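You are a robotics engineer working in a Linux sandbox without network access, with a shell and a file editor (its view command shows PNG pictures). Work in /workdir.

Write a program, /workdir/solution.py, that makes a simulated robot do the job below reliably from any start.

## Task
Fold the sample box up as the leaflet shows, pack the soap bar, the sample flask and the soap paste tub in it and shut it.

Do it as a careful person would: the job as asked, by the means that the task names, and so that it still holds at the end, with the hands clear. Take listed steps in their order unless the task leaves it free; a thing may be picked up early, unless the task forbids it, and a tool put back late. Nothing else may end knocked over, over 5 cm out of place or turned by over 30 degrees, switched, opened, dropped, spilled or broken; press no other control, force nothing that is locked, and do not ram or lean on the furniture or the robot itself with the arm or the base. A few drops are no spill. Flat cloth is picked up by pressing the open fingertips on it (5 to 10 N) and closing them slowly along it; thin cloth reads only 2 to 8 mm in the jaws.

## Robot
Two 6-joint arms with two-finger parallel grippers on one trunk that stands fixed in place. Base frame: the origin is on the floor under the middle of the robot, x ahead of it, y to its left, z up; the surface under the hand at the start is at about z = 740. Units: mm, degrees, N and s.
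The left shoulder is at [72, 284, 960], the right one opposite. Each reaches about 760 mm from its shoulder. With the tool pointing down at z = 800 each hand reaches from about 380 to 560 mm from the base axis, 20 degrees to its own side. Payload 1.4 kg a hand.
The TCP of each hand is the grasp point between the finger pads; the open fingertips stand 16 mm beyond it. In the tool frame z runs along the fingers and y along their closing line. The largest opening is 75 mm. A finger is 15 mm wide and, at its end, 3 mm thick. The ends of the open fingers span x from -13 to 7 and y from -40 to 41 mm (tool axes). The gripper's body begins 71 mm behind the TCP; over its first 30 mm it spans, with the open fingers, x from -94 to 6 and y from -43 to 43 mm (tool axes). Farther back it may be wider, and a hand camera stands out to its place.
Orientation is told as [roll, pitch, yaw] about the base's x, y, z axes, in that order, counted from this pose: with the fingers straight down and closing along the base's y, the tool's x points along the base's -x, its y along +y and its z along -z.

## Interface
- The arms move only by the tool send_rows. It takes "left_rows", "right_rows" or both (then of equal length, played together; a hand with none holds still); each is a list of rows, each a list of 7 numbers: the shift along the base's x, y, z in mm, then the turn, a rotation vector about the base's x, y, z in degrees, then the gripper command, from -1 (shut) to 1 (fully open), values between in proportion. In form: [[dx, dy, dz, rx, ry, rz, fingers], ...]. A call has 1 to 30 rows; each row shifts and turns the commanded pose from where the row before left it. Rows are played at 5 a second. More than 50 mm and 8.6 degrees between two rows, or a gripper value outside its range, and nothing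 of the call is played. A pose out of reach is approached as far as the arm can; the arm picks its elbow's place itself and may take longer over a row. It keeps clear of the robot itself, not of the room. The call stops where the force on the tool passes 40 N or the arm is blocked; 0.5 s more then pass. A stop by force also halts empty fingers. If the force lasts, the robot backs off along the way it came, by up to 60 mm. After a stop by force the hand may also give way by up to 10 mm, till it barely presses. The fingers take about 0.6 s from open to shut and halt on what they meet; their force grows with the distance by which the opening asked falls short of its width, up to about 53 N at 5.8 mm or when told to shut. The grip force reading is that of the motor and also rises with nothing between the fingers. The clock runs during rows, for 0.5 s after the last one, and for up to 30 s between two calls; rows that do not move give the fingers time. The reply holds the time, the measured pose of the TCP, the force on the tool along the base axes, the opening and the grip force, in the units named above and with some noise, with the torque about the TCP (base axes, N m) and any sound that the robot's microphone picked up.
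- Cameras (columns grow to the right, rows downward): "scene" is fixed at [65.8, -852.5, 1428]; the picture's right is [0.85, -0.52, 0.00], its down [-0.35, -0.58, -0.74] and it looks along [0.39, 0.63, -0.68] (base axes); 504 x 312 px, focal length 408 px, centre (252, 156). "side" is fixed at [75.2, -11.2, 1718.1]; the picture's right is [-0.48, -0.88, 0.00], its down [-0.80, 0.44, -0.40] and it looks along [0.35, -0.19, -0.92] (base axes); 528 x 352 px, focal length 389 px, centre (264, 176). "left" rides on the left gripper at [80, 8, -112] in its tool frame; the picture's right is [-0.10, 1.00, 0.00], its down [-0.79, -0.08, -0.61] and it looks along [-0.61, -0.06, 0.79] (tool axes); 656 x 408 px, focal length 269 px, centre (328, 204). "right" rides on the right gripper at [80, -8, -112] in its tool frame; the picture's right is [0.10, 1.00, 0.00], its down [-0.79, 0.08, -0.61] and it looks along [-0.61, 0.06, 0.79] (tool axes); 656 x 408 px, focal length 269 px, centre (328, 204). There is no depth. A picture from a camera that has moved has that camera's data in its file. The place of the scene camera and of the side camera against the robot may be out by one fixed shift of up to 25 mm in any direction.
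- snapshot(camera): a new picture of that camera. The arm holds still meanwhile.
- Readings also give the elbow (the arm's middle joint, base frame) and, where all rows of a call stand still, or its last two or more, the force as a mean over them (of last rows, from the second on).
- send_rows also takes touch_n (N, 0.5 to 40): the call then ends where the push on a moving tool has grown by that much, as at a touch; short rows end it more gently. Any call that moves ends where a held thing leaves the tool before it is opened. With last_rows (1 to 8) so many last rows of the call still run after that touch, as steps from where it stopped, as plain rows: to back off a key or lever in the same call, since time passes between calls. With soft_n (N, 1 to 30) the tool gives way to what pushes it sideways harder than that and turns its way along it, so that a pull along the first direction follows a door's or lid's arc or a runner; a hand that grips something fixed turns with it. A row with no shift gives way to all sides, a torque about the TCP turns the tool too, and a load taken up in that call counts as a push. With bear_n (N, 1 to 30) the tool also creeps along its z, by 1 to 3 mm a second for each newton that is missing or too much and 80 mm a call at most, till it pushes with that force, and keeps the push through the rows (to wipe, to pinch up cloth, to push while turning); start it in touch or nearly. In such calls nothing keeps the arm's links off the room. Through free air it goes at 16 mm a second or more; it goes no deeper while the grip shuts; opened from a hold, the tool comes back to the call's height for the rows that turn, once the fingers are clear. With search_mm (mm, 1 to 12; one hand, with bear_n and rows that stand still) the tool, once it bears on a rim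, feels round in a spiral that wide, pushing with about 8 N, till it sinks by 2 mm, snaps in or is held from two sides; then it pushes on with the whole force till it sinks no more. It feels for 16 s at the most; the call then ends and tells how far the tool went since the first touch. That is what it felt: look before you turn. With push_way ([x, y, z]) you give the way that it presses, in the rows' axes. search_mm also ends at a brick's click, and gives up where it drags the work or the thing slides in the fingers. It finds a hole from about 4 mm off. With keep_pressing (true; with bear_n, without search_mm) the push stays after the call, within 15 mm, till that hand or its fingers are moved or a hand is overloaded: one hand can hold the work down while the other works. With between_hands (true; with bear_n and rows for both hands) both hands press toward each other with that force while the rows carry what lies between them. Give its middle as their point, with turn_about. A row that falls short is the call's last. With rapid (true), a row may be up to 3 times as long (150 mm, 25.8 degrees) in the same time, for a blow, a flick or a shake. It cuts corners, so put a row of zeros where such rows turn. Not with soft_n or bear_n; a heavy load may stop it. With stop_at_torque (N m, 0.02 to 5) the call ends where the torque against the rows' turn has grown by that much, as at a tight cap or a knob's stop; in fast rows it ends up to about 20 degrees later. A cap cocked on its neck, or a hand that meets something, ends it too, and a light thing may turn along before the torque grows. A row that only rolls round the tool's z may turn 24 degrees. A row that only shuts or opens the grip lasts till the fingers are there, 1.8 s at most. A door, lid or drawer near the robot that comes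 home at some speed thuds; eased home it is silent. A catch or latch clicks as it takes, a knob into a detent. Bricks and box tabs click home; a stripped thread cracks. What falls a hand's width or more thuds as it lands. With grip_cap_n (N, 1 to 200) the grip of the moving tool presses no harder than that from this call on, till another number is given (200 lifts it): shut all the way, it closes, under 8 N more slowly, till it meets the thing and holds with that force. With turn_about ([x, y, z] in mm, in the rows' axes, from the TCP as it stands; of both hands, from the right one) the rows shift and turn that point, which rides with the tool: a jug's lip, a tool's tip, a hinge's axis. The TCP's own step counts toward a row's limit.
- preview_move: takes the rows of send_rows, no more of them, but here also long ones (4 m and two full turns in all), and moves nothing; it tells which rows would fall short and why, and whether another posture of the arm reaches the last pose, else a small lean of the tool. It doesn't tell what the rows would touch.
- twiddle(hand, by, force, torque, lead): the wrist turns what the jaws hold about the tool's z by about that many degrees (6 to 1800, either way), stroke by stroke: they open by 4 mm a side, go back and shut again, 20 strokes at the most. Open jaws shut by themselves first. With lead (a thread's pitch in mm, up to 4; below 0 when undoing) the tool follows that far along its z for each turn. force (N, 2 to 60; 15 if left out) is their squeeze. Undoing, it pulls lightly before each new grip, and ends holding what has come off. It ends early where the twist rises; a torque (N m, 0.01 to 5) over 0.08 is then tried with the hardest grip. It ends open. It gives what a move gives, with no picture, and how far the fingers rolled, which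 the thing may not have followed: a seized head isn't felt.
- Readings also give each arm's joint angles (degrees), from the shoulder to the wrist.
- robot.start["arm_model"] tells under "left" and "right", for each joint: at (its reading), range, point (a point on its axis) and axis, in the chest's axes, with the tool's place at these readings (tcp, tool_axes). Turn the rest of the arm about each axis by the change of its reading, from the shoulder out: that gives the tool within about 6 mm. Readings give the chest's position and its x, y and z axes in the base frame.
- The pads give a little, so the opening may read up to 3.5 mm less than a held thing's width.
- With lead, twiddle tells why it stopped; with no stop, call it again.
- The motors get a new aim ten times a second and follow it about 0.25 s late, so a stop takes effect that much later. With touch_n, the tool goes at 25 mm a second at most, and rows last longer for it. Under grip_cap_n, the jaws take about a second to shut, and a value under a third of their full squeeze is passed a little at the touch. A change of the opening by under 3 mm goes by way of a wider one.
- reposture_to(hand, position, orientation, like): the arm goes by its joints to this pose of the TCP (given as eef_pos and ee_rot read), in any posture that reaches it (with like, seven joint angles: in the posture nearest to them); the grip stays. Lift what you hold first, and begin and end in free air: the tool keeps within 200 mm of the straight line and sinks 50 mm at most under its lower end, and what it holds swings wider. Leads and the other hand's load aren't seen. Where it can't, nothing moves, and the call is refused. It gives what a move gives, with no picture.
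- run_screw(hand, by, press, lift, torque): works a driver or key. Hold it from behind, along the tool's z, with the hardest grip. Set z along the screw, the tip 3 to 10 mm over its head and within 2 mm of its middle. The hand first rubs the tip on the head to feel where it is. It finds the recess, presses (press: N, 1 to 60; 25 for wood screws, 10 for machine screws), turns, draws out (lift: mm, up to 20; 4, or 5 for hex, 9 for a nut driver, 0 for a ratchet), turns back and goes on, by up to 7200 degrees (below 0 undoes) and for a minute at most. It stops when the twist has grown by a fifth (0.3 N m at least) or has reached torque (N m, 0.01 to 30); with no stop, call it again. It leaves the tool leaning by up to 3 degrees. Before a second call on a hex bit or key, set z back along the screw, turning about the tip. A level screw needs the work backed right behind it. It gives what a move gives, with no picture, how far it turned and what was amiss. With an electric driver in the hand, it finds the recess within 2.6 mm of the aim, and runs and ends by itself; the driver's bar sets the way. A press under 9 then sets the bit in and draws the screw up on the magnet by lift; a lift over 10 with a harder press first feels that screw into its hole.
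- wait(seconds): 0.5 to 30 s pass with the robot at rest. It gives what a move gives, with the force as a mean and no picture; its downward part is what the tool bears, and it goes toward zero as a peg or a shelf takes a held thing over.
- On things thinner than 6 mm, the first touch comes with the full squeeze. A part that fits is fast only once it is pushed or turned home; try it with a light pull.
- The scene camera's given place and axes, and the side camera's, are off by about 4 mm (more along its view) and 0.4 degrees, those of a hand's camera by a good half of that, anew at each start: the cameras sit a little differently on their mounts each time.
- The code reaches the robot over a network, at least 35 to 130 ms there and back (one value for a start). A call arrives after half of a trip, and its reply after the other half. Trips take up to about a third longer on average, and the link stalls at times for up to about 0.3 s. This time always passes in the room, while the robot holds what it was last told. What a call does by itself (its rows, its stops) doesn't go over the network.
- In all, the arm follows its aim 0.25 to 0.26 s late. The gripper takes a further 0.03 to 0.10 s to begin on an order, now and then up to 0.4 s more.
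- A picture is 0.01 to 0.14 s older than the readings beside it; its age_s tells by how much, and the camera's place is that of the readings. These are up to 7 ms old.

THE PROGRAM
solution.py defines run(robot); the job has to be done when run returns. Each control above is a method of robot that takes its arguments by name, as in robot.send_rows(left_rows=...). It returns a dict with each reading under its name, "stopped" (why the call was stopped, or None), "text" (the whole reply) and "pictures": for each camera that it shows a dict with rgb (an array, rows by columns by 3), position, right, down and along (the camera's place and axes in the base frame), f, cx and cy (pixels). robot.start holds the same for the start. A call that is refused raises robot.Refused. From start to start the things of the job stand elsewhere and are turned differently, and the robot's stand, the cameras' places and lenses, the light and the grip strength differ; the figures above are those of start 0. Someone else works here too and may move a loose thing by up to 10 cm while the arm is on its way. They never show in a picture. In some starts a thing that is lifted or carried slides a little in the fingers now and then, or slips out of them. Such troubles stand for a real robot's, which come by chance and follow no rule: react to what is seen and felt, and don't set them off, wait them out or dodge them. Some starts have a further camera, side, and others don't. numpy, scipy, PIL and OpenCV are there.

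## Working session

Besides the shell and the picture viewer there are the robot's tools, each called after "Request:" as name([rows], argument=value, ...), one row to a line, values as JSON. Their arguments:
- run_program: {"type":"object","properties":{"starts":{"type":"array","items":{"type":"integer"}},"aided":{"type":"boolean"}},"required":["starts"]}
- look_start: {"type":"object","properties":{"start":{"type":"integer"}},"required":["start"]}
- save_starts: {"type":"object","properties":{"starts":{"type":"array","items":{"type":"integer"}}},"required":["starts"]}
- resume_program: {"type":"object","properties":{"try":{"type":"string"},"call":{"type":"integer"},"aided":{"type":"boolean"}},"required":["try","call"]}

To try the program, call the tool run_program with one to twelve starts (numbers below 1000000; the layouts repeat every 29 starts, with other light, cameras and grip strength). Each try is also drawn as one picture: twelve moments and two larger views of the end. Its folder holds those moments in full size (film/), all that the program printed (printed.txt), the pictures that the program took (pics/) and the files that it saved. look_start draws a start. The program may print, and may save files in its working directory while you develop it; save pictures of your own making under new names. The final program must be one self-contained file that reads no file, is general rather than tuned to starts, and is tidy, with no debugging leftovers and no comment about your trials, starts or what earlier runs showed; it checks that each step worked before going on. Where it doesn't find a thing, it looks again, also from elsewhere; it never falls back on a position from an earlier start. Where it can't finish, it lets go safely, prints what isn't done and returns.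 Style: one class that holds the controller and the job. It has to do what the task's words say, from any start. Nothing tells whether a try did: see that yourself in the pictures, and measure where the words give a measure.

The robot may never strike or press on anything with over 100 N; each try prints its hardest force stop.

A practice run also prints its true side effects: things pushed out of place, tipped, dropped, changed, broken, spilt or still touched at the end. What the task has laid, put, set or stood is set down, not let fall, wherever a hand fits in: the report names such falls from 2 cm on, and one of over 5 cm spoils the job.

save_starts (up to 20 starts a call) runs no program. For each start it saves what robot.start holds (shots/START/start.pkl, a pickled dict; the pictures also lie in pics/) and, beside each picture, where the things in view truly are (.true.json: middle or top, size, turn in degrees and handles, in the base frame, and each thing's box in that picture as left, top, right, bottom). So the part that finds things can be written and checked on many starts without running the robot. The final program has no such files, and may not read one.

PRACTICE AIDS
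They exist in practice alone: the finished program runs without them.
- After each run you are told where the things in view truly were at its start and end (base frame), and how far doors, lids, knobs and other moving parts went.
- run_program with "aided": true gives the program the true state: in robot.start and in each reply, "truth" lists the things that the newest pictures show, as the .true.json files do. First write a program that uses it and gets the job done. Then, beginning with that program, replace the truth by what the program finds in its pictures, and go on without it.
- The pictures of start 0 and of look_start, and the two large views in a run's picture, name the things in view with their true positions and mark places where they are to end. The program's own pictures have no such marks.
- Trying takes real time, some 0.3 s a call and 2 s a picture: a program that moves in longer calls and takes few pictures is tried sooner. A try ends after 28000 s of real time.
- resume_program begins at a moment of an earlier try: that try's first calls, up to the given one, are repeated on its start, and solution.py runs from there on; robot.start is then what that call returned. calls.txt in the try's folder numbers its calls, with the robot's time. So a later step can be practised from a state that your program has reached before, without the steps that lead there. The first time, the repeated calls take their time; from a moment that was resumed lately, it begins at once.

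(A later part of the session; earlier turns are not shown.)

```bash
cd /workdir && cat src/00_head.py src/05_strokes.py src/08_class.py src/10_motion.py
```

```text
"""Folds the sample box, packs the three soap samples in it and shuts it."""
from collections import Counter
from contextlib import suppress
from functools import partial
from types import SimpleNamespace

import cv2
import numpy as np
from scipy.optimize import least_squares
from scipy.sparse.csgraph import dijkstra
from scipy.spatial import cKDTree
from scipy.spatial.transform import Rotation

HANDS = ("left", "right")
SIGN = {"left": 1, "right": -1}
OTHER = {"left": "right", "right": "left"}
EX, EY, EZ = np.eye(3)
DOWN = np.diag([-1.0, 1.0, -1.0, 1.0])
TABLE = 740.0
CARD = 2.8
TIP = 16.0
HOLD = 20.0
PRESS = 23.0
BITE = 14.0
FORK = 46.0
LONGEST_LEAD = 116.0
FREE = np.zeros(3)
RAIL = np.array([-94.0, 0, -82])
STIFFNESS = np.array([80.0, 80, 80, 10, 10, 10])
FRICTION = np.array([0.43, 0.66, 0.88, 0.97, 0.78, 0.75])
LOAD_FRICTION = np.array([0, 0.073, 0, 0, 0, 0])
SAG = np.array([0, 0.025, 0.02, 0, 1.1, 0])
JOINT_RANGE = np.array([[-148, 173], [-88, 118], [2, 175], [-88, 88], [2, 178], [-118, 118]], float)
LINKS = ((20, 0, 0), (0, 0, 264), (245, 0, 60), (74, 0, 0), (0, 0, 0), (166.3 + TIP, 0, -44))
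BODY = [(np.eye(4), (-50, -450, 790), (182, 450, 875)), (np.eye(4), (0, -45, 0), (105, 45, 1800)),
        (np.eye(4), (0, 240, 860), (120, 360, 1010)), (np.eye(4), (0, -360, 860), (120, -240, 1010))]
REST = np.array([-10.0, -12, 95, 80, 90, 0])
FINGER_BALLS = np.array([(-6, 12, -66, 13), (-45, 12, -68, 12), (-84, 12, -78, 12), (-2, 6, -38, 8), (-17, 5, -36, 7),
                         (-33, 5, -45, 7), (-22, 2, -26, 4), (-62, 8, -70, 10)], float)
HAND_BALLS = np.array([(x, y, -89, 14) for x in (-11, -47, -83) for y in (-32, 0, 32)]
                      + [(-44, 0, z, 30) for z in (-120, -150, -182)] + [(30, 0, -137, 12), (84, 0, -134, 22)], float)
ARM_BALLS = {1: np.array([(0, 0, z, 42) for z in (140, 200, 264)], float),
             2: np.array([(x, 0, 60, 36) for x in (60, 110, 155, 200, 245)], float),
             3: np.array([(74, 0, 72, 40), (35, 0, 25, 32)], float)}

CELL, MAP = 7, 170
# The free part of the mat, from the middle of the leaflet; x points to the wall behind it.
MAT = np.array([(100, -545), (100, -210), (-96, -210), (-96, 210), (100, 210), (100, 535), (-450, 535), (-450, -545)], float)
# Each panel: its parent, the middle of its crease, the way it lies from there, its half length and its width.
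PANELS = {
    "left side": ("floor", (-91.5, 0), 180, 78.2, 49), "right side": ("floor", (91.5, 0), 0, 78.2, 49),
    "left front ear": ("left side", (-115.8, -78.2), -90, 22.7, 58.8),
    "right front ear": ("right side", (115.8, -78.2), -90, 22.7, 58.8),
    "left back ear": ("left side", (-115.8, 78.2), 90, 22.7, 55.3),
    "right back ear": ("right side", (115.8, 78.2), 90, 22.7, 55.3),
    "front wall": ("floor", (0, -81.5), -90, 90.5, 49.1), "wall top": ("front wall", (0, -130.6), -90, 87, 6.8),
    "inner wall": ("wall top", (0, -137.4), -90, 87, 45.8), "back wall": ("floor", (0, 81.5), 90, 90.5, 49),
    "lid": ("back wall", (0, 130.5), 90, 87, 152.9), "lid flap": ("lid", (0, 283.4), 90, 80, 40.1),
    "left lid wing": ("lid", (-87, 207), 180, 69, 39), "right lid wing": ("lid", (87, 207), 0, 69, 39)}
SIDES, EARS, WINGS = (tuple(name for name in PANELS if kind in name) for kind in ("side", "ear", "wing"))
FRONT = ("front wall", "wall top", "inner wall", "left front ear", "right front ear")
LID = ("back wall", "lid", "lid flap", "left lid wing", "right lid wing")
# Each sample: its size, the places across the box that it may take, and its place along the box.
SAMPLES = {"sample flask": ((100, 42, 21), (-18, 0, 18), 44), "soap bar": ((78, 50, 22), (-30, 30), -18),
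           "soap paste tub": ((55, 55, 21), (-44, 44), -20)}
# The colours of each sample: a hue, how far it may be off, and the least saturation.
HUES = {"sample flask": ((210, 22, 0.5), (355, 12, 0.5)), "soap bar": ((130, 25, 0.45),), "soap paste tub": ((22, 11, 0.45),)}
# Half of the flat blank's outline, from the middle of its floor; the lid lies toward +y.
OUTLINE = np.array([
    (0, -183.2), (32.5, -183.2), (34.5, -186.2), (66.5, -186.2), (68.5, -183.2), (87, -183.2), (87, -138),
    (np.nan, np.nan), (93, -137), (129, -137), (138.5, -115), (138.5, -78.2), (140.5, -78.2), (140.5, 78.2),
    (138.5, 78.2), (138.5, 109), (128.7, 133.5), (93, 133.5), (np.nan, np.nan), (93.9, 137.9), (101.5, 142.7),
    (109, 150.7), (115, 159.3), (120.5, 169.5), (126, 183), (126, 261.4), (87, 276), (np.nan, np.nan),
    (80.4, 283.4), (71, 323.5), (0, 323.5)])
BLANK = np.array([corner for corner in np.r_[OUTLINE, OUTLINE[::-1] * (-1, 1)] if np.isfinite(corner[0])], np.float32)
# Silhouette of one open finger as its hand's camera sees it, from the TCP in tool axes.
FINGER = np.array([
    (6, 61.4, -59.2), (6, 61.5, -51.7), (6, 52.1, -28.9), (6, 44.7, -11.2), (6, 40.1, 15), (6, 37.5, 15.6),
    (-5.2, 37.5, 16), (-19.1, 37.5, 0.2), (-35.7, 37.5, -25.2)])


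def unit(v):
    v = np.asarray(v, float)
    return v / np.maximum(np.linalg.norm(v, axis=-1, keepdims=True), 1e-9)


def turn(axis, degrees):
    """Pose, or poses, turned about a unit axis through the origin."""
    x, y, z = axis
    cross = np.array([[0, -z, y, 0], [z, 0, -x, 0], [-y, x, 0, 0], [0, 0, 0, 0]])
    angle = np.radians(np.asarray(degrees, float))[..., None, None]
    return np.eye(4) + np.sin(angle) * cross + (1 - np.cos(angle)) * (cross @ cross)


def frame(rotation=np.eye(3), origin=(0, 0, 0)):
    pose = np.eye(4)
    pose[:3, :3], pose[:3, 3] = rotation[:3, :3], origin
    return pose


def shift(x, y, z):
    pose = np.tile(np.eye(4), np.broadcast(x, y, z).shape + (1, 1))
    pose[..., 0, 3], pose[..., 1, 3], pose[..., 2, 3] = x, y, z
    return pose


def grid(*ranges):
    """All combinations of the ranges' values, as one flat array for each range."""
    return [part.ravel().astype(float) for part in np.meshgrid(*ranges, indexing="ij")]


COMPASS = turn(EZ, np.arange(5, 360, 10))[:, :3, 0]
ON_SOAP = shift(-22, -106, 23.5) @ turn(EX, 33)


def inverse(pose):
    return np.linalg.inv(pose)


def carry(pose, points):
    """A point or a row of points, taken along by a pose or by each of many poses."""
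    points = np.asarray(points, float)
    origin = pose[..., :3, 3] if points.ndim == 1 else pose[..., None, :3, 3]
    return points @ np.swapaxes(pose[..., :3, :3], -1, -2) + origin


def gap(start, end):
    """Shift and rotation vector (degrees) that lead from one pose to another."""
    spin = Rotation.from_matrix(end[:3, :3] @ start[:3, :3].T).as_rotvec(degrees=True)
    return np.r_[end[:3, 3] - start[:3, 3], spin]


def nudge(pose, step):
    """The pose after a shift and a turn about its own origin."""
    angle = np.linalg.norm(step[3:])
    return frame(turn(unit(step[3:]), angle) @ pose, pose[:3, 3] + step[:3])


def on_table(x, y, yaw):
    return shift(x, y, TABLE) @ turn(EZ, yaw)


def heading(pose):
    return np.degrees(np.arctan2(pose[1, 0], pose[0, 0]))


def joint_axes(hand):
    return -SIGN[hand] * EZ, EY, EY, EY, SIGN[hand] * EZ, -SIGN[hand] * EX


def links(hand, q):
    """Poses of an arm's six links, each from its joint, and last that of the fingertips."""
    pose, poses = shift(60, 300 * SIGN[hand], 960), []
    for axis, angle, link in zip(joint_axes(hand), np.moveaxis(q - (0, 0, 90, 0, 90, 0), -1, 0), LINKS):
        poses.append(pose @ turn(axis, angle))
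        pose = poses[-1] @ shift(*link)
    return poses + [pose @ turn(EY, 90)]


def forward(hand, q):
    return links(hand, q)[-1]


def joints_for(hand, pose):
    """Joint angles for fingertip poses; out of reach, the elbow comes out under its range."""
    side = SIGN[hand]
    x, y, z = np.moveaxis(carry(pose, (-44, 0, -166.3 - TIP)) - (60, 300 * side, 960), -1, 0)
    yaw = np.arctan2(y, x)
    local = turn(EZ, -np.degrees(yaw)) @ pose
    pitch = (np.arctan2(-local[..., 2, 2], local[..., 0, 2]) + np.pi / 2) % (2 * np.pi) - np.pi / 2
    swing = np.arcsin(np.clip(local[..., 1, 2], -1, 1))
    out, up = np.hypot(x, y) - 20 - 74 * np.cos(pitch), z + 74 * np.sin(pitch)
    upper, fore = 264.0, np.hypot(245, 60)
    cosine = (out ** 2 + up ** 2 - upper ** 2 - fore ** 2) / (2 * upper * fore)
    bend = np.arccos(np.clip(cosine, -1, 1)) - np.arccosh(np.maximum(cosine, 1))
    shoulder = np.arctan2(out, up) - np.arctan2(fore * np.sin(bend), upper + fore * np.cos(bend))
    elbow = bend + np.arctan2(60, 245)
    rest = turn(EZ, -np.degrees(swing)) @ turn(EY, -np.degrees(pitch)) @ local
    return np.degrees(np.stack([-side * yaw, shoulder, elbow, pitch - shoulder - elbow + np.pi / 2,
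                                np.pi / 2 + side * swing, -side * np.arctan2(rest[..., 2, 1], rest[..., 1, 1])], -1))


def leeway(q):
    """Degrees left to the nearest joint limit or to the stretched elbow."""
    return np.minimum(np.minimum(q - JOINT_RANGE[:, 0], JOINT_RANGE[:, 1] - q).min(-1), (q[..., 2] - 24) / 2)


def joint_torque(hand, poses, point, force):
    """Torque in N m on each joint from a force at a point."""
    return np.stack([(np.cross(pose[..., :3, :3] @ axis, point - pose[..., :3, 3]) * force).sum(-1)
                     for pose, axis in zip(poses, joint_axes(hand))], -1) / 1000


def lead_for(hand, q, force, at=FREE):
    """How far the command has to lead the joints to push with a force, and the share of it that they are given."""
    poses = links(hand, q)
    lead = np.degrees(joint_torque(hand, poses, carry(poses[6], at), force) / STIFFNESS)
    share = LONGEST_LEAD / np.maximum(np.linalg.norm(carry(forward(hand, q + lead) - poses[6], -TIP * EZ), axis=-1), LONGEST_LEAD)
    return lead * share[..., None], share


def weight_torque(hand, q):
    """Rough torque of the arm's own weight on each joint."""
    poses = links(hand, q)
    points = np.array(poses)[:, :3, 3]
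    centres = (points[1] + points[2]) / 2, (points[2] + points[3]) / 2, points[4], points[4] + 70 * poses[6][:3, 2]
    return sum(joint_torque(hand, poses, centre, -weight * EZ) * (np.arange(6) <= link)
               for link, centre, weight in zip((1, 2, 3, 4), centres, (13.7, 9.8, 7.8, 6.9)))


def hand_balls(tip, width):
    """Balls (centre, radius) that cover a gripper and its camera, but for the ends of the fingers."""
    fingers = [carry(tip @ shift(0, side * width / 2, 0), FINGER_BALLS[:, :3] * (1, side, 1)) for side in (1, -1)]
    return (np.concatenate(fingers + [carry(tip, HAND_BALLS[:, :3])], -2),
            np.r_[FINGER_BALLS[:, 3], FINGER_BALLS[:, 3], HAND_BALLS[:, 3]])


def tip_balls(tip, width):
    """Balls that cover the ends of the fingers."""
    ends = [carry(tip @ shift(0, side * (width / 2 + 1), 0), [(2, 0, -4), (-5, 0, -6), (2, 0, -16), (-14, 0, -16)]) for side in (1, -1)]
    return np.concatenate(ends, -2), np.full(8, 4)


def arm_balls(hand, q, width):
    poses = links(hand, q)
    parts = [hand_balls(poses[6], width)] + [(carry(poses[link], balls[:, :3]), balls[:, 3]) for link, balls in ARM_BALLS.items()]
    return np.concatenate([centres for centres, _ in parts], -2), np.concatenate([radii for _, radii in parts])


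def block_distance(points, block):
    """Distance of points from a block, given as its pose with its lowest and highest corner."""
    pose, low, high = block
    local = (points - pose[:3, 3]) @ pose[:3, :3]
    beyond = np.maximum(low - local, local - high)
    return np.linalg.norm(np.maximum(beyond, 0), axis=-1) + np.minimum(beyond.max(-1), 0)


def sample_block(name, pose):
    return pose, *np.outer((-0.5, 0.5), SAMPLES[name][0])


def clearance(balls, blocks):
    """Least distance between a set of balls, or each of many sets, and some blocks."""
    centres, radii = balls
    return np.min([(block_distance(centres, block) - radii).min(-1) for block in blocks], 0, initial=999)


def ball_distance(balls, others):
    """Least distance between each set of balls and one other set."""
    (centres, radii), (points, sizes) = balls, others
    squares = (centres ** 2).sum(-1)[..., None] - 2 * centres @ points.T + (points ** 2).sum(-1)
    return (np.sqrt(np.abs(squares)) - radii[:, None] - sizes).min((-1, -2))


def tightness(spare, ample):
    """What it costs to have less room to spare than is ample."""
    return 4 * np.clip(1 - spare / ample, 0, 1) ** 3 + 99 * (spare < 0)


def flat_crease(name):
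    """A crease's frame on the flat blank: x along it, y toward its panel, z up."""
    _, middle, way, _, _ = PANELS[name]
    return shift(*middle, CARD / 2) @ turn(EZ, way - 90)


def rest_angle(bend):
    """The angle to which a crease springs back after it was bent so far."""
    return 0.6 * bend - 1


def folded(angles):
    """For each panel, the pose that takes it from the flat blank to where the folds put it."""
    poses = {"floor": np.eye(4)}
    for name, (parent, *_) in PANELS.items():
        poses[name] = poses[parent] @ flat_crease(name) @ turn(EX, angles[name]) @ inverse(flat_crease(name))
    return poses


def project(view, camera, points):
    """Pixels of points as a camera at the given pose sees them."""
    local = (points - camera[:3, 3]) @ camera[:3, :3]
    return local[..., :2] / np.maximum(local[..., 2:], 1) * view["f"] + (view["cx"] - 0.5, view["cy"] - 0.5)


def unproject(view, camera, pixels, height):
    """Points at a height that the pixels show."""
    flat = (np.asarray(pixels, float) - (view["cx"] - 0.5, view["cy"] - 0.5)) / view["f"]
    rays = flat @ camera[:3, :2].T + camera[:3, 2]
    return camera[:3, 3] + rays * (height - camera[2, 3]) / np.minimum(rays[..., 2:], -1e-3)


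def sample(image, pixels, outside=np.nan):
    grid = np.asarray(pixels, np.float32).reshape(-1, pixels.shape[-2], 2)
    values = cv2.remap(image, grid, None, cv2.INTER_LINEAR, borderValue=(outside,) * 3)
    return values.reshape(pixels.shape[:-1] + image.shape[2:])


def edge_points(corners, spacing):
    """Points along the lines that join some corners on the blank's upper face, each with its outward normal."""
    points = []
    for a, b in zip(corners, corners[1:]):
        length = np.linalg.norm(b - a)
        if length > 6:
            way, count = (b - a) / length, max(1, int(length / spacing))
            for along in (np.arange(count) + 0.5) / count * (length - 2) + 1:
                points.append([(*(a + along * way), CARD), (way[1], -way[0], 0)])
    return np.array(points)


def outline_points(spacing):
    half = edge_points(OUTLINE, spacing)
    return np.r_[half, half * (-1, 1, 1)]


def make_stroke(bases, base_costs, grips, keys, touches=(), alone=0):
    """What a hand has to do: for one base and one grip, its fingertips pass base @ key @ grip for all keys.

    A key is a pose, an opening and a push in the base's axes; grips come with their costs, and may change from key to key.
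    At the last keys, as many as alone says, the other hand is no longer in the way.
    """
    poses, widths, pushes = (np.array(part, float) for part in zip(*keys))
    return SimpleNamespace(bases=np.array(bases), base_costs=np.array(base_costs), grips=grips[0].reshape(len(grips[0]), -1, 4, 4),
                           grip_costs=grips[1], keys=poses, widths=widths, pushes=pushes, touches=touches, shared=np.arange(len(keys)) < len(keys) - alone)


def jaw_grips(pitches=range(-40, 41, 10)):
    """Hands that point down and close along y, pitched about that line."""
    pitch, flip = grid(pitches, (0, 180))
    return shift(0, 0, 5.5 * np.abs(np.sin(np.radians(pitch)))) @ turn(EY, pitch) @ turn(EZ, flip) @ DOWN, (pitch / 30) ** 2


def sample_grips(size, askew):
    """Jaws across a sample, from the middle of its underside; askew, also off its middle and off its axes."""
    spare = (size[0] - size[1]) / 2.5
    yaws = range(0, 180, 15) if not spare else (-30, -15, 0, 15, 30) if askew else (0,)
    x, yaw, roll, pitch, flip = grid(np.unique((-spare * askew, 0, spare * askew)), yaws, (-10, 0, 10), range(-50, 51, 10), (0, 180))
    grips = shift(x, 0, 12 + 0.55 * np.abs(roll)) @ turn(EZ, yaw) @ turn(EX, roll) @ turn(EY, pitch) @ turn(EZ, flip) @ DOWN
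    return grips @ shift(0, 0, 7), (pitch / 45) ** 2 + (roll / 9) ** 2 + (x / 20) ** 2 + (yaw / 20) ** 2 * (spare > 0)


def stick_grips(leans, yaws=range(0, 360, 45)):
    """Shut hands that point down or lean in any direction."""
    lean, way, yaw = grid(leans, range(0, 360, 30), yaws)
    keep = (lean > 0) | (way == 0)
    return (turn(EZ, way) @ turn(EY, lean) @ turn(EZ, yaw - way) @ DOWN)[keep], (lean[keep] / 40) ** 2


def tip_corner(pose, direction):
    """The corner of the shut fingertips that stands out farthest in a direction."""
    return pose[..., :3, 3] + (pose[..., :3, :3] * (np.clip(5 * (direction @ pose[..., :3, :3]), -1, 1) * (5.5, 3, 0))[..., None, :]).sum(-1)


def on_corner(grips):
    return shift(*-tip_corner(grips, -EZ).T) @ grips


def floor_hold():
    """Pressing the shut fingertips on the floor of the box."""
    x, y = grid((-45, 0, 45), (0, 35))
    grips, costs = stick_grips((0, 20, 40, 55), range(0, 360, 60))
    return make_stroke(shift(x, y, CARD), (x / 100) ** 2, (on_corner(grips), costs), [(np.eye(4), 0, -HOLD * EZ)])


def lift_pose(tilt, width, height=0):
    """Jaws across a panel, tilted about the fingertip that stands in its crease."""
    return shift(0, 0, height) @ turn(EX, tilt) @ shift(0, width / 2, 0)


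def ajar_width(angle):
    """The opening at which upright jaws hold a panel at an angle."""
    return 2 + BITE / np.tan(np.radians(np.clip(angle, 15, 90)))


def pinch_pose(length, width):
    """Upright jaws that hold a panel between a pad on its edge and a fingertip on its face."""
    angle = np.arctan2(BITE, max(width - 2, 0))
    return shift(0, length * np.cos(angle) + (CARD - max(width, CARD)) / 2, max(1, length * np.sin(angle) - BITE))


def view_stroke(target, distances, width=75):
    """Holding the hand's camera on a point of the box."""
    grips, _ = stick_grips((0, 20, 40), range(0, 360, 30))
    distances = np.array(distances, float)
    grips = grips[:, None] @ shift(0.42 * distances - 80, 0, 128 - 0.91 * distances)
    grips = grips.reshape(-1, 4, 4)
    costs = 5 * (1 + grips[:, 2, :3] @ (-0.42, 0, 0.91))
    high = grips[:, 2, 3] + target[2] - width / 2 * np.abs(grips[:, 2, 1]) > 45
    return make_stroke([shift(*target)], [0], (grips[high], costs[high]), [(np.eye(4), width, FREE)])


def furniture(table, margin):
    """The leaflet, two walls and the things on the next table, as blocks."""
    board = table @ shift(-96, 0, 0) @ turn(EY, 36)
    blocks = [(board, (0, -212, 0), (20, 212, 330)), (board, (0, -170, 0), (200, 170, 330)), (table, (100, -999, -700), (999, 999, 999)),
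              (table, (-999, 535, -700), (999, 999, 999)), (table, (-380, -999, -700), (999, -565, 170))]
    return [(pose, np.subtract(low, margin), np.add(high, margin)) for pose, low, high in blocks]


class BoxPacker:
    """The controller of both arms and the job that they do."""

    def __init__(self, robot):
        self.robot = robot
        self.reading = robot.start
        self.box = None
        self.sightings = []
        self.angles = dict.fromkeys(PANELS, 0.0)
        self.room = []
        self.items = {}
        self.overbent = {}
        self.clicks = 0
        self.locked = False
        self.whites = {}
        self.scene_shift = np.zeros(3)
        self.variant = 0
        self.arms = {}
        for hand in HANDS:
            side = SIGN[hand]
            right = unit((-0.0975 * side, 0.9952, 0))
            down = unit(np.cross((-0.6091, -0.0597 * side, 0.7908), right))
            q = self.read_joints(hand)
            self.arms[hand] = SimpleNamespace(
                sent=self.read_pose(hand), aim=q, width=self.reading[hand + "_width"], way=np.zeros(6),
                trim=np.zeros(6), push=np.zeros(6), last=q, play=np.zeros(6), error=np.zeros(22), stand=np.eye(4), load=np.zeros((0, 3)),
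                mount=frame(np.c_[right, down, np.cross(right, down)], (79.6, 7.8 * side, -112.1 - TIP)))

    # ---- the arms

    def read_pose(self, hand):
        rotation = Rotation.from_euler("xyz", self.reading[hand + "_ee_rot"], degrees=True).as_matrix()
        return frame(rotation, self.reading[hand + "_eef_pos"]) @ DOWN

    def read_joints(self, hand):
        return joints_for(hand, self.read_pose(hand) @ shift(0, 0, TIP))

    @staticmethod
    def error_terms(hand, q, play):
        """How an arm's zero errors, give under weight and play enter its true joint angles."""
        load = weight_torque(hand, q) - (0, 9, 5, 0, 0, 0)
        return np.c_[np.eye(6), np.diag(load)[:, 1:5], -np.diag(play)]

    def true_joints(self, hand):
        arm, q = self.arms[hand], self.read_joints(hand)
        return q + self.error_terms(hand, q, arm.play) @ arm.error[:16]

    def tip(self, hand):
        """Where the fingertips truly are."""
        return self.pose_at(hand, self.true_joints(hand))

    def aim(self, hand):
        """Where the fingertips were last sent."""
        return self.pose_at(hand, self.arms[hand].aim)

    def pose_at(self, hand, q):
        return self.arms[hand].stand @ forward(hand, q)

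    def joints(self, hand, pose):
        return joints_for(hand, inverse(self.arms[hand].stand) @ pose)

    def row(self, hand, q, width, push):
        """The row that brings the true joints to q, leading each joint by its friction."""
        arm = self.arms[hand]
        arm.way = np.clip(arm.way + (q - arm.aim) / 0.2, -1, 1)
        arm.trim = arm.trim * np.exp(-np.abs(q - arm.aim) / 3)
        arm.aim, arm.width, arm.push = q, width, push
        weight = weight_torque(hand, q)
        lead = lead_for(hand, q, push[:3], push[3:])[0] + (FRICTION + LOAD_FRICTION * weight) * arm.way - SAG * weight + arm.trim
        motor = q - self.error_terms(hand, q - arm.error[:6], arm.way) @ arm.error[:16] + lead
        motor = np.clip(motor, JOINT_RANGE[:, 0] + (1, 1, 18, 1, 1, 1), JOINT_RANGE[:, 1] - 1)
        pose = forward(hand, motor) @ shift(0, 0, -TIP)
        step = gap(arm.sent, pose)
        step /= max(1, np.linalg.norm(step[:3]) / 49.5, np.linalg.norm(step[3:]) / 8.5)
        arm.sent = nudge(arm.sent, step)
        return [*map(float, step), float(np.clip(width / 37.5 - 1, -1, 1))]

    def play(self, tracks, **options):
        """Plays lists of (joints, opening), one entry a row, for one hand or both together."""
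        count = max(map(len, tracks.values()))
        for first in range(0, count, 30):
            rows = {hand + "_rows": [self.row(hand, *track[min(i, len(track) - 1)])
                                     for i in range(first, min(first + 30, count))]
                    for hand, track in tracks.items()}
            self.note(self.robot.send_rows(**rows, **options))
            if self.reading["stopped"] or "hand out of reach" in self.reading["text"]:
                self.recover(tracks)
                return False
        return True

    def recover(self, halted):
        """Gives both arms a known command again after a stop; a hand that held still presses on as before."""
        for hand, arm in self.arms.items():
            arm.sent = self.read_pose(hand)
            try:
                self.note(self.robot.reposture_to(hand=hand, position=list(self.reading[hand + "_eef_pos"]),
                                                  orientation=list(self.reading[hand + "_ee_rot"])))
            except self.robot.Refused:
                pass
        for hand, arm in self.arms.items():
            push, arm.push = arm.push, np.zeros(6)
            arm.aim, arm.way = self.true_joints(hand), np.zeros(6)
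            if hand not in halted and push[:3].any():
                self.move(hand, push=push[:3])

    def note(self, reading):
        self.reading = reading
        self.clicks += sum(line.count("click") for line in reading["text"].splitlines() if "heard" in line)
        for hand, arm in self.arms.items():
            q = self.read_joints(hand)
            moved = np.abs(q - arm.last) > 0.15
            arm.play = np.clip(arm.play + moved * (q - arm.last) / 0.2, -1, 1)
            arm.last = np.where(moved, q, arm.last)

    def track(self, hand, poses, width=None, speed=60, push=(0, 0, 0), at=FREE):
        """Rows along straight lines through fingertip poses, at a speed in mm a second.

        The push (N, at a place in the tool's axes) builds up evenly on the way.
        """
        arm = self.arms[hand]
        width, push = arm.width if width is None else width, np.r_[push, at]
        poses = [self.aim(hand), *poses]
        steps = [gap(a, b) for a, b in zip(poses, poses[1:])]
        times = np.cumsum([0] + [max(np.linalg.norm(s[:3]) * 5 / speed, np.linalg.norm(s[3:]) / min(6, speed / 8), 1e-3)
                                 for s in steps])
        count = np.ceil(max(times[-1], np.linalg.norm((push - arm.push)[:3]) / 4))
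        rows = []
        for part in np.arange(1, count + 1) / count:
            i = min(np.searchsorted(times, part * times[-1]) - 1, len(steps) - 1)
            pose = nudge(poses[i], steps[i] * (part * times[-1] - times[i]) / (times[i + 1] - times[i]))
            rows.append((self.joints(hand, pose), width, arm.push + part * (push - arm.push)))
        return rows

    def move(self, hand, *poses, width=None, speed=60, push=(0, 0, 0), at=FREE, **options):
        return self.play({hand: self.track(hand, poses or [self.aim(hand)], width, speed, push, at)}, **options)

    def swing(self, hand, stops, width):
        """Takes an arm through sets of joint angles by turning all joints evenly."""
        arm, rows = self.arms[hand], []
        for start, end in zip([arm.aim, *stops], stops):
            fine = forward(hand, np.linspace(start, end, 6))
            steps = np.array([gap(a, b) for a, b in zip(fine, fine[1:])])
            count = 5 * max(np.linalg.norm(steps[:, :3], axis=1).max() / 32, np.linalg.norm(steps[:, 3:], axis=1).max() / 7.5)
            rows += [*np.linspace(start, end, int(count) + 2)[1:], end]
        return self.play({hand: [(q, width, np.zeros(6)) for q in rows]})

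    def grip(self, hand, width, **options):
        self.play({hand: [(self.arms[hand].aim, width, self.arms[hand].push)]}, **options)

    def settle(self, hand, within=1.0, tries=3):
        """Trims the command, in free air, till the fingertips rest on their aim."""
        arm = self.arms[hand]
        for _ in range(tries):
            if np.linalg.norm(gap(self.tip(hand), self.aim(hand))[:3]) < within:
                break
            miss = arm.aim - self.true_joints(hand)
            back = miss * np.sign(arm.way) < -0.1
            arm.trim = np.where(back, -0.15 * np.sign(miss), np.clip(arm.trim + 0.8 * miss, -3, 3))
            arm.way = np.where(np.abs(miss) > 0.1, np.sign(miss), arm.way)
            self.play({hand: [(arm.aim, arm.width, arm.push)] * 2})
```

```bash
cd /workdir && cat src/30_plan.py src/40_fold.py
```

```text
    # ---- planning

    def crease(self, name):
        """A crease's frame in the box, as the panels now stand."""
        return folded(self.angles)[PANELS[name][0]] @ flat_crease(name)

    def edge(self, name):
        """The middle of a panel's far edge, in the box."""
        return carry(self.crease(name) @ turn(EX, self.angles[name]), PANELS[name][4] * EY)

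    def loose_blocks(self, box, but=(), over=12):
        """The raised panels and the samples, as blocks."""
        poses, blocks = folded(self.angles), []
        for name, (_, _, _, half, width) in PANELS.items():
            pose = poses[name] @ flat_crease(name)
            if name not in but and max(pose[2, 3], carry(pose, width * EY)[2]) > over:
                blocks.append((box @ pose, (-half, 0, -CARD / 2), (half, width, CARD / 2)))
        for name, pose in self.items.items():
            if name not in but:
                blocks.append(sample_block(name, box @ inverse(self.box) @ pose if self.is_inside(name) else pose))
        return blocks

    def room_left(self, balls, blocks):
        """Room between an arm and the robot's body, the furniture and some more blocks."""
        return np.minimum(clearance(balls, BODY + self.room + blocks), (balls[0][..., 2] - balls[1]).min(-1) - TABLE)

    def ways_for(self, hand, stroke, box):
        """The ways in which a hand can do a stroke, the best first."""
        poses = box @ stroke.bases[:, None, None] @ stroke.keys @ stroke.grips
        q = self.joints(hand, poses)
        free = leeway(q).min(-1) * (np.abs(np.diff(q, axis=-2)).max((-1, -2), initial=0) < 110)
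        base, grip = np.nonzero(free > 2)
        if not len(base):
            return []
        q, poses = q[base, grip], poses[base, grip]
        pushing = np.any(stroke.pushes, 1)
        lead, share = lead_for(hand, q[:, pushing], carry(box @ stroke.bases[base] * (1, 1, 1, 0), stroke.pushes[pushing]))
        every = np.concatenate([q, q[:, pushing] + lead], 1)
        free = np.minimum(free[base, grip], leeway(every).min(-1) + 3)
        centres, radii = arm_balls(hand, every, np.r_[stroke.widths, stroke.widths[pushing]])
        inside = (inverse(self.table) @ poses)[..., 0, 3] - MAT[:, 0].min() - stroke.widths / 2 - 6
        blocks = self.loose_blocks(box, stroke.touches)
        room = np.min([self.room_left((centres[:, :len(pushing)], radii), blocks).min(-1),
                       clearance((centres, radii), BODY).min(-1) + 4,
                       clearance(tip_balls(poses, stroke.widths), self.room + self.loose_blocks(box, (*PANELS, *stroke.touches))).min(-1) * 2 + 8,
                       inside.min(-1, where=stroke.pushes[:, 2] < -9, initial=99)], 0)
        cost = (stroke.base_costs[base] + stroke.grip_costs[grip] + 4 * (1 - share).sum(-1)
                + tightness(free - 2, 13) + tightness(room - 1, 19)
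                + 0.35 * np.sin(self.variant * np.array([2.4 * base + SIGN[hand], 1.7 * grip])).sum(0))
        shared = np.r_[stroke.shared, stroke.shared[pushing]]
        large = centres[:, shared][:, :, radii > 7].reshape(len(q), -1, 3).astype(np.float32)
        sizes = np.tile(radii[radii > 7], shared.sum()).astype(np.float32)
        return [SimpleNamespace(hand=hand, base=stroke.bases[base[i]], grip=stroke.grips[grip[i], 0], cost=cost[i], q=q[i],
                                last_grip=stroke.grips[grip[i], -1], balls=(large[i], sizes))
                for i in np.argsort(cost) if cost[i] < 99]

    def plan(self, stroke, box, second=None, under=99):
        """The best way to do a stroke; with a second stroke, the other hand's way to do that is its hold."""
        best = None
        for hand in HANDS:
            ways = [way for way in self.ways_for(hand, stroke, box) if way.cost < under]
            if ways and not second:
                best, under = ways[0], ways[0].cost
            holds = self.ways_for(OTHER[hand], second, box) if ways and second else []
            for way in ways[:4] + ways[4:40:4]:
                for first in range(0, len(holds), 30):
                    some = holds[first:first + 30]
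                    if way.cost + some[0].cost >= under:
                        break
                    apart = ball_distance((np.array([hold.balls[0] for hold in some]), some[0].balls[1]), way.balls)
                    costs = way.cost + np.array([hold.cost for hold in some]) + tightness(apart - 22, 40)
                    if costs.min() < under:
                        under = costs.min()
                        best = SimpleNamespace(**{**vars(way), "cost": under, "hold": some[costs.argmin()]})
        return best

    def card_points(self):
        """Points along the edges of all panels as they now stand, in the box."""
        poses = folded(self.angles)
        x, y = grid((-1, -0.5, 0, 0.5, 1), (0.4, 1))
        return np.concatenate([carry(poses[name] @ flat_crease(name), np.c_[x * half, y * width, 0 * x])
                               for name, (_, _, _, half, width) in PANELS.items()])

    def box_routes(self):
        """Routes along which the box can be slid, the shortest first; a sample in the way makes a route longer."""
        x, y, yaw = grid(range(-375, -170, 20), range(-330, 250, 30), range(-180, 180, 10))
        boxes = self.table @ shift(x, y, 0) @ turn(EZ, yaw)
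        blocks = [BODY[1], (np.eye(4), (-60, -460, TABLE + 57), (180, 460, 1100))] + self.room
        support = carry(inverse(self.table) @ boxes, [(0, 0, 0), (0, 70, 0)])[..., 0] - MAT[:, 0].min() > (70, 34)
        boxes = np.array([self.box, *boxes[(clearance((carry(boxes, self.card_points()), 0), blocks) > 4) & support.all(-1)]])
        samples = self.loose_blocks(self.box, (*PANELS, *filter(self.is_inside, self.items)))
        tolls = sum((clearance((carry(boxes, self.card_points()), 0), [block]) < 8 for block in samples), np.full(len(boxes), 0.5))
        tree = cKDTree(np.c_[carry(boxes, 70 * EY), 180 * boxes[:, :2, 0]])
        lengths, before = dijkstra(tree.sparse_distance_matrix(tree, 62).multiply(tolls).tocsr(), indices=0, return_predecessors=True)
        routes = {0: []}
        for i in np.argsort(lengths, kind="stable")[1:np.isfinite(lengths).sum()]:
            routes[i] = routes[before[i]] + [boxes[i]]
            yield routes[i]

    def travel(self, hand, goal, width=None):
        """Takes an arm to joint angles on a way round all that is known to be there."""
        arm, other = self.arms[hand], self.arms[OTHER[hand]]
        width = arm.width if width is None else width
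        blocks = self.loose_blocks(self.box) if self.box is not None else []
        others = arm_balls(OTHER[hand], other.aim, other.width)

        def room(q):
            tip, opening = forward(hand, q), max(width, arm.width, self.reading[hand + "_width"])
            (centres, radii), (ends, sizes) = arm_balls(hand, q, opening), tip_balls(tip, opening)
            balls = np.concatenate([centres, ends, carry(tip, arm.load)], -2), np.r_[radii, sizes + 4, np.full(len(arm.load), 22)]
            return np.minimum(self.room_left(balls, blocks), ball_distance(balls, others) - 10)

        def length(starts, ends):
            q = np.linspace(*np.broadcast_arrays(starts, ends), 16)
            spare = np.min([room(end) - 3 + np.abs(q - end).max(-1) / 3 for end in (arm.aim, goal)], 0)
            lack = np.maximum(np.minimum(spare, 22) - room(q), 0).max(0)
            return np.linalg.norm((q[-1] - q[0]) * (1, 1, 1, 0.6, 0.6, 0.4), axis=-1) + 100 * lack

        stops = [goal]
        if length(arm.aim, goal) > np.linalg.norm(goal - arm.aim) + 1:
            part, up, back = grid((0, 0.3, 0.7, 1), (40, 100, 170, 240), (0, 0.5))
            between = arm.aim + np.outer(part, goal - arm.aim)
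            nodes = joints_for(hand, shift(0, 0, up) @ forward(hand, between + np.outer(back, (0, 1, 1, 1, 1, 0)) * (REST - between)))
            nodes = np.clip(nodes, JOINT_RANGE[:, 0] + (5, 5, 35, 5, 5, 5), JOINT_RANGE[:, 1] - 5)
            first, last = length(arm.aim, nodes), length(nodes, goal)
            a, b = np.array(grid(np.argsort(first)[:12], np.argsort(last)[:12]), int)
            best = np.argmin(first[a] + length(nodes[a], nodes[b]) + last[b])
            stops = [nodes[a[best]], nodes[b[best]], goal]
        return self.swing(hand, stops, width)

    # ---- folding

    def place_of(self, way, key):
        return self.box @ way.base @ key @ way.grip

    def go(self, way, *keys, push=FREE, **options):
        """Moves along keys of a stroke."""
        return self.move(way.hand, *(self.place_of(way, key) for key in keys), push=(self.box @ way.base)[:3, :3] @ push, **options)

    def follow(self, way, keys, **options):
        """Plays keys of a stroke, one a row."""
        rows = [(self.joints(way.hand, self.place_of(way, key)), width, np.r_[(self.box @ way.base)[:3, :3] @ push, FREE])
                for key, width, push in keys]
        return self.play({way.hand: rows}, **options)

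    def reached(self, way):
        """The key of a stroke at which the hand truly is."""
        return inverse(self.box @ way.base) @ self.tip(way.hand) @ inverse(way.grip)

    def come_to(self, way, key, width):
        if not self.travel(way.hand, self.joints(way.hand, self.place_of(way, key)), width):
            raise InterruptedError("the arm was stopped on its way")

    def approach(self, way, key, width):
        """Comes to a stroke's first key and takes a last look at the box from there."""
        self.come_to(way, key, width)
        self.check_box(way)

    def check_box(self, way):
        """Sets the box's place right by a hand's camera; it must still be near where it was."""
        state, found, against = refine_box([self.look(way.hand)], self.box_state(), np.r_[4, 4, 2, np.full(len(PANELS), 1.5)])
        box = on_table(*state[:3])
        if against > 0.4 * found + 40 or np.linalg.norm(gap(self.box @ way.base, box @ way.base)) > 15:
            raise InterruptedError("the box is not where it was")
        self.put_box(box)

    def press(self, way, key, force, at=FREE):
        """Sets the fingertips down gently at a key and presses there."""
        self.go(way, shift(0, 0, 6) @ key, speed=30)
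        self.settle(way.hand, 3.5, 2)
        self.go(way, key, push=-3 * EZ, speed=5)
        self.go(way, key, push=-force * EZ, at=at)

    def hold_down(self, hold):
        self.approach(hold, shift(0, 0, 25), 0)
        self.press(hold, np.eye(4), HOLD)

    def let_up(self, hold):
        self.go(hold)
        self.go(hold, shift(0, 0, 25), speed=40)
        self.travel(hold.hand, REST)

    def along(self, name):
        """Bases along the part of a crease where its panel has the full width, with their costs."""
        places = np.linspace(-1, 1, 5) * (24 if "wing" in name or name in FRONT else 50)
        return shift(0, 15 * ("wing" in name), 0) @ self.crease(name) @ shift(places, 0, 0), (places / 100) ** 2

    def lift_stroke(self, name, tilt, least=0):
        length = PANELS[name][4]
        keys = [(lift_pose(-3, length, 25), length + 18, FREE), (lift_pose(-3, length), length + 18, -PRESS * EZ),
                (lift_pose(45, length - 4), length + 4, -PRESS * EZ)]
        keys += [(turn(EX, part) @ pinch_pose(length, least), least, -4 * EZ) for part in (0, tilt)]
        return make_stroke(*self.along(name), jaw_grips(range(-30, 31, 10)), keys, FRONT[:3] if name in FRONT else (name,))

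    def lift(self, name, way):
        """Grips a flat panel between its edge and its crease and tilts it up."""
        length, outward = PANELS[name][4], np.sign(way.grip[1, 1]) * EY
        way = SimpleNamespace(**vars(way) | {"base": way.base @ shift(0, (0, 2.5, -1.5)[self.variant % 3], 0)})
        self.approach(way, lift_pose(-3, length, 25), length + 18)
        self.press(way, lift_pose(-3.5, length, 1), 10, at=-16 * outward)
        self.grip(way.hand, length + 4, grip_cap_n=200)
        self.go(way, lift_pose(-2.5, length, 1), push=-PRESS * EZ, at=-12 * outward)
        self.grip(way.hand, length - 16, grip_cap_n=19)
        width = self.reading[way.hand + "_width"]
        if width > length - 10:
            self.go(way, *(lift_pose(part, width, -1) for part in np.linspace(0, 45, 4)), push=-PRESS * EZ, at=-width / 2 * outward, speed=30)
            self.note(self.robot.wait(seconds=12))
            width = self.reading[way.hand + "_width"]
        self.grip(way.hand, width + 7, grip_cap_n=200)
        if width < length - 10:
            raise InterruptedError("the card slipped out of the fingers")
        self.go(way, *(lift_pose(part, width + 7, 1) for part in (30, 15, 0)), push=-6 * EZ, at=-width / 2 * outward, speed=30)
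        self.angles[name] = 23

    def straddle(self, name, way):
        """Lowers the jaws over a panel that stands ajar."""
        width = ajar_width(self.angles[name])
        key = pinch_pose(PANELS[name][4], width)
        self.approach(way, shift(0, 0, 35) @ key, width + 22)
        self.go(way, key, speed=30)

    def pinch_up(self, name, way, angle):
        """Shuts the jaws on a panel that stands ajar, which sets it upright, and bends it on to an angle."""
        length = PANELS[name][4]
        widths = np.linspace(min(length - 8, ajar_width(self.angles[name]) + 6), 0, 15)
        keys = [(pinch_pose(length, width), 0, -5 * EZ) for width in widths]
        self.grip(way.hand, 0, grip_cap_n=18)
        self.follow(way, keys, grip_cap_n=35)
        self.check_card(way.hand)
        tilted = turn(EX, np.linspace(0, angle - 90, 5)) @ keys[-1][0]
        self.go(way, *tilted, push=-6 * EZ, speed=30)
        self.note(self.robot.wait(seconds=15))
        self.angles[name] = rest_angle(angle)
        self.go(way, *tilted[::-1], push=-4 * EZ, speed=40)
        self.grip(way.hand, 30, grip_cap_n=200)
        self.go(way, shift(0, 0, 35) @ tilted[0])

    def check_card(self, hand):
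        if not 1 < self.reading[hand + "_width"] < 9:
            raise InterruptedError("the card is not between the fingers")

    def flatten(self, name, way, angle):
        """Presses a standing panel over to an angle with the back of the leaning fingers."""
        def key(part):
            edge = carry(turn(EX, part), (0, PANELS[name][4], -CARD / 2))
            tip = edge - carry(turn(EX, max(part, 142)), 11 * EY)
            return shift(*tip) @ turn(EX, 42) @ shift(0, 3, 0), 0, -np.interp(part, (80, 95), (3, 8)) * EZ

        self.approach(way, shift(0, 6, 25) @ key(80)[0], 0)
        self.go(way, key(80)[0], speed=25)
        self.follow(way, [key(part) for part in range(80, 126, 2)])
        for part in range(126, 176, 2):
            self.follow(way, [key(part)])
            tip = self.reached(way)[:3, 3]
            if np.degrees(np.arctan2(tip[2] + 1.5, tip[1])) > angle:
                break
        self.note(self.robot.wait(seconds=10))
        self.angles[name] = rest_angle(angle)
        self.go(way, *(key(back)[0] for back in (part, 140, 120)), shift(0, 6, 25) @ key(100)[0], speed=40)

    @staticmethod
    def ear_pose(name, angle, height=0):
        """Jaws astride an ear at an angle, from the foot of its crease."""
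        return turn(EZ, np.prod(np.sign(PANELS[name][1])) * angle) @ shift(37, 0, 31 + height)

    def ear_stroke(self, name, start, end):
        across, along = np.sign(PANELS[name][1])
        leans = np.array([3])
        bases = shift(91.5 * across, 78.2 * along, CARD / 2) @ turn(EY, across * leans) @ turn(EZ, 90 * along)
        keys = [(self.ear_pose(name, start, 40), 36, FREE)] + [(self.ear_pose(name, a), 30, FREE) for a in np.linspace(start, end, 5)]
        return make_stroke(bases, (leans / 18) ** 2, jaw_grips(), keys, (name, PANELS[name][0]))

    def bear_round(self, name, way, angles):
        """Takes a pinched ear through angles, bearing down on the whole side so that the box does not turn along."""
        middle = carry(self.box, np.r_[np.sign(PANELS[name][1]) * (88, 35), 0])
        poses = [self.place_of(way, self.ear_pose(name, angle)) for angle in angles]
        self.play({way.hand: [(self.joints(way.hand, pose), 0, np.r_[-8 * EZ, carry(inverse(pose), middle)]) for pose in poses]})

    def twist_ear(self, name, way, start, end):
        """Pinches an ear and turns it about its crease."""
        self.approach(way, self.ear_pose(name, start, 40), 36)
        self.go(way, self.ear_pose(name, start), speed=40)
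        self.settle(way.hand, 2.5)
        self.grip(way.hand, 0, grip_cap_n=45)
        self.check_card(way.hand)
        back = max(start, 0.6 * end)
        self.bear_round(name, way, [start, *np.arange(start, start + 33, 4)])
        self.angles[name] = start + 30
        self.check_box(way)
        self.bear_round(name, way, np.linspace(start + 34, end, int(end - start - 25) // 4))
        self.note(self.robot.wait(seconds=10))
        self.angles[name] = rest_angle(end)
        self.bear_round(name, way, np.linspace(end, back, 12))
        self.go(way)
        self.grip(way.hand, 30, grip_cap_n=200)
        self.go(way, self.ear_pose(name, back, 40))

    def pinch_grips(self, name, places, depth=20):
        """Jaws astride a raised panel."""
        grips, costs = jaw_grips()
        edge = self.crease(name) @ turn(EX, self.angles[name] - 90) @ shift(places, 0, PANELS[name][4] - depth)
        return (edge[:, None] @ grips).reshape(-1, 4, 4), np.tile(costs, len(places))

    def carry_way(self, box, route):
        """The best way to slide the box along a route by one of its sides."""
        keys, ways = [(shift(0, 0, 30), 30, FREE)] + [(inverse(box) @ pose, 30, FREE) for pose in (box, *route)], []
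        for name in SIDES:
            grips, costs = self.pinch_grips(name, (-45, 0, 45))
            clear = clearance(hand_balls(box @ grips, 30), self.room + self.loose_blocks(box, (name,))) > 6
            if self.angles[name] > 40 and clear.any():
                moving = *PANELS, *filter(self.is_inside, self.items)
                ways.append(self.plan(make_stroke([np.eye(4)], [0], (grips[clear], costs[clear]), keys, moving), box))
        return min(filter(None, ways), key=lambda way: way.cost, default=None)

    def slide_box(self, route):
        """Slides the box along a route, in several goes where one grip cannot take it all the way."""
        while route:
            legs = (route[:count] for count in range(len(route), 0, -1))
            way, leg = next(((way, leg) for leg in legs if (way := self.carry_way(self.box, leg))), (None, None))
            if not way:
                return
            keys, route = inverse(self.box) @ np.array(leg), route[len(leg):]
            self.approach(way, shift(0, 0, 30), 30)
            self.go(way, np.eye(4), speed=40)
            self.grip(way.hand, 0, grip_cap_n=30)
            self.check_card(way.hand)
            if not self.go(way, *shift(0, 0, 1.5) @ keys, speed=50):
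                self.put_box(self.box @ self.reached(way))
                raise InterruptedError("the box did not come along")
            self.settle(way.hand, 3)
            self.grip(way.hand, 30, grip_cap_n=200)
            self.go(way, shift(0, 0, 35) @ keys[-1])
            self.put_box(self.box @ keys[-1])
            self.withdraw()
            self.observe()

    def put_box(self, pose):
        """Notes a new pose of the box, and so of the samples in it."""
        box = on_table(*pose[:2, 3], heading(pose))
        self.items.update({name: box @ inverse(self.box) @ self.items[name] for name in self.items if self.is_inside(name)})
        self.box = box
```

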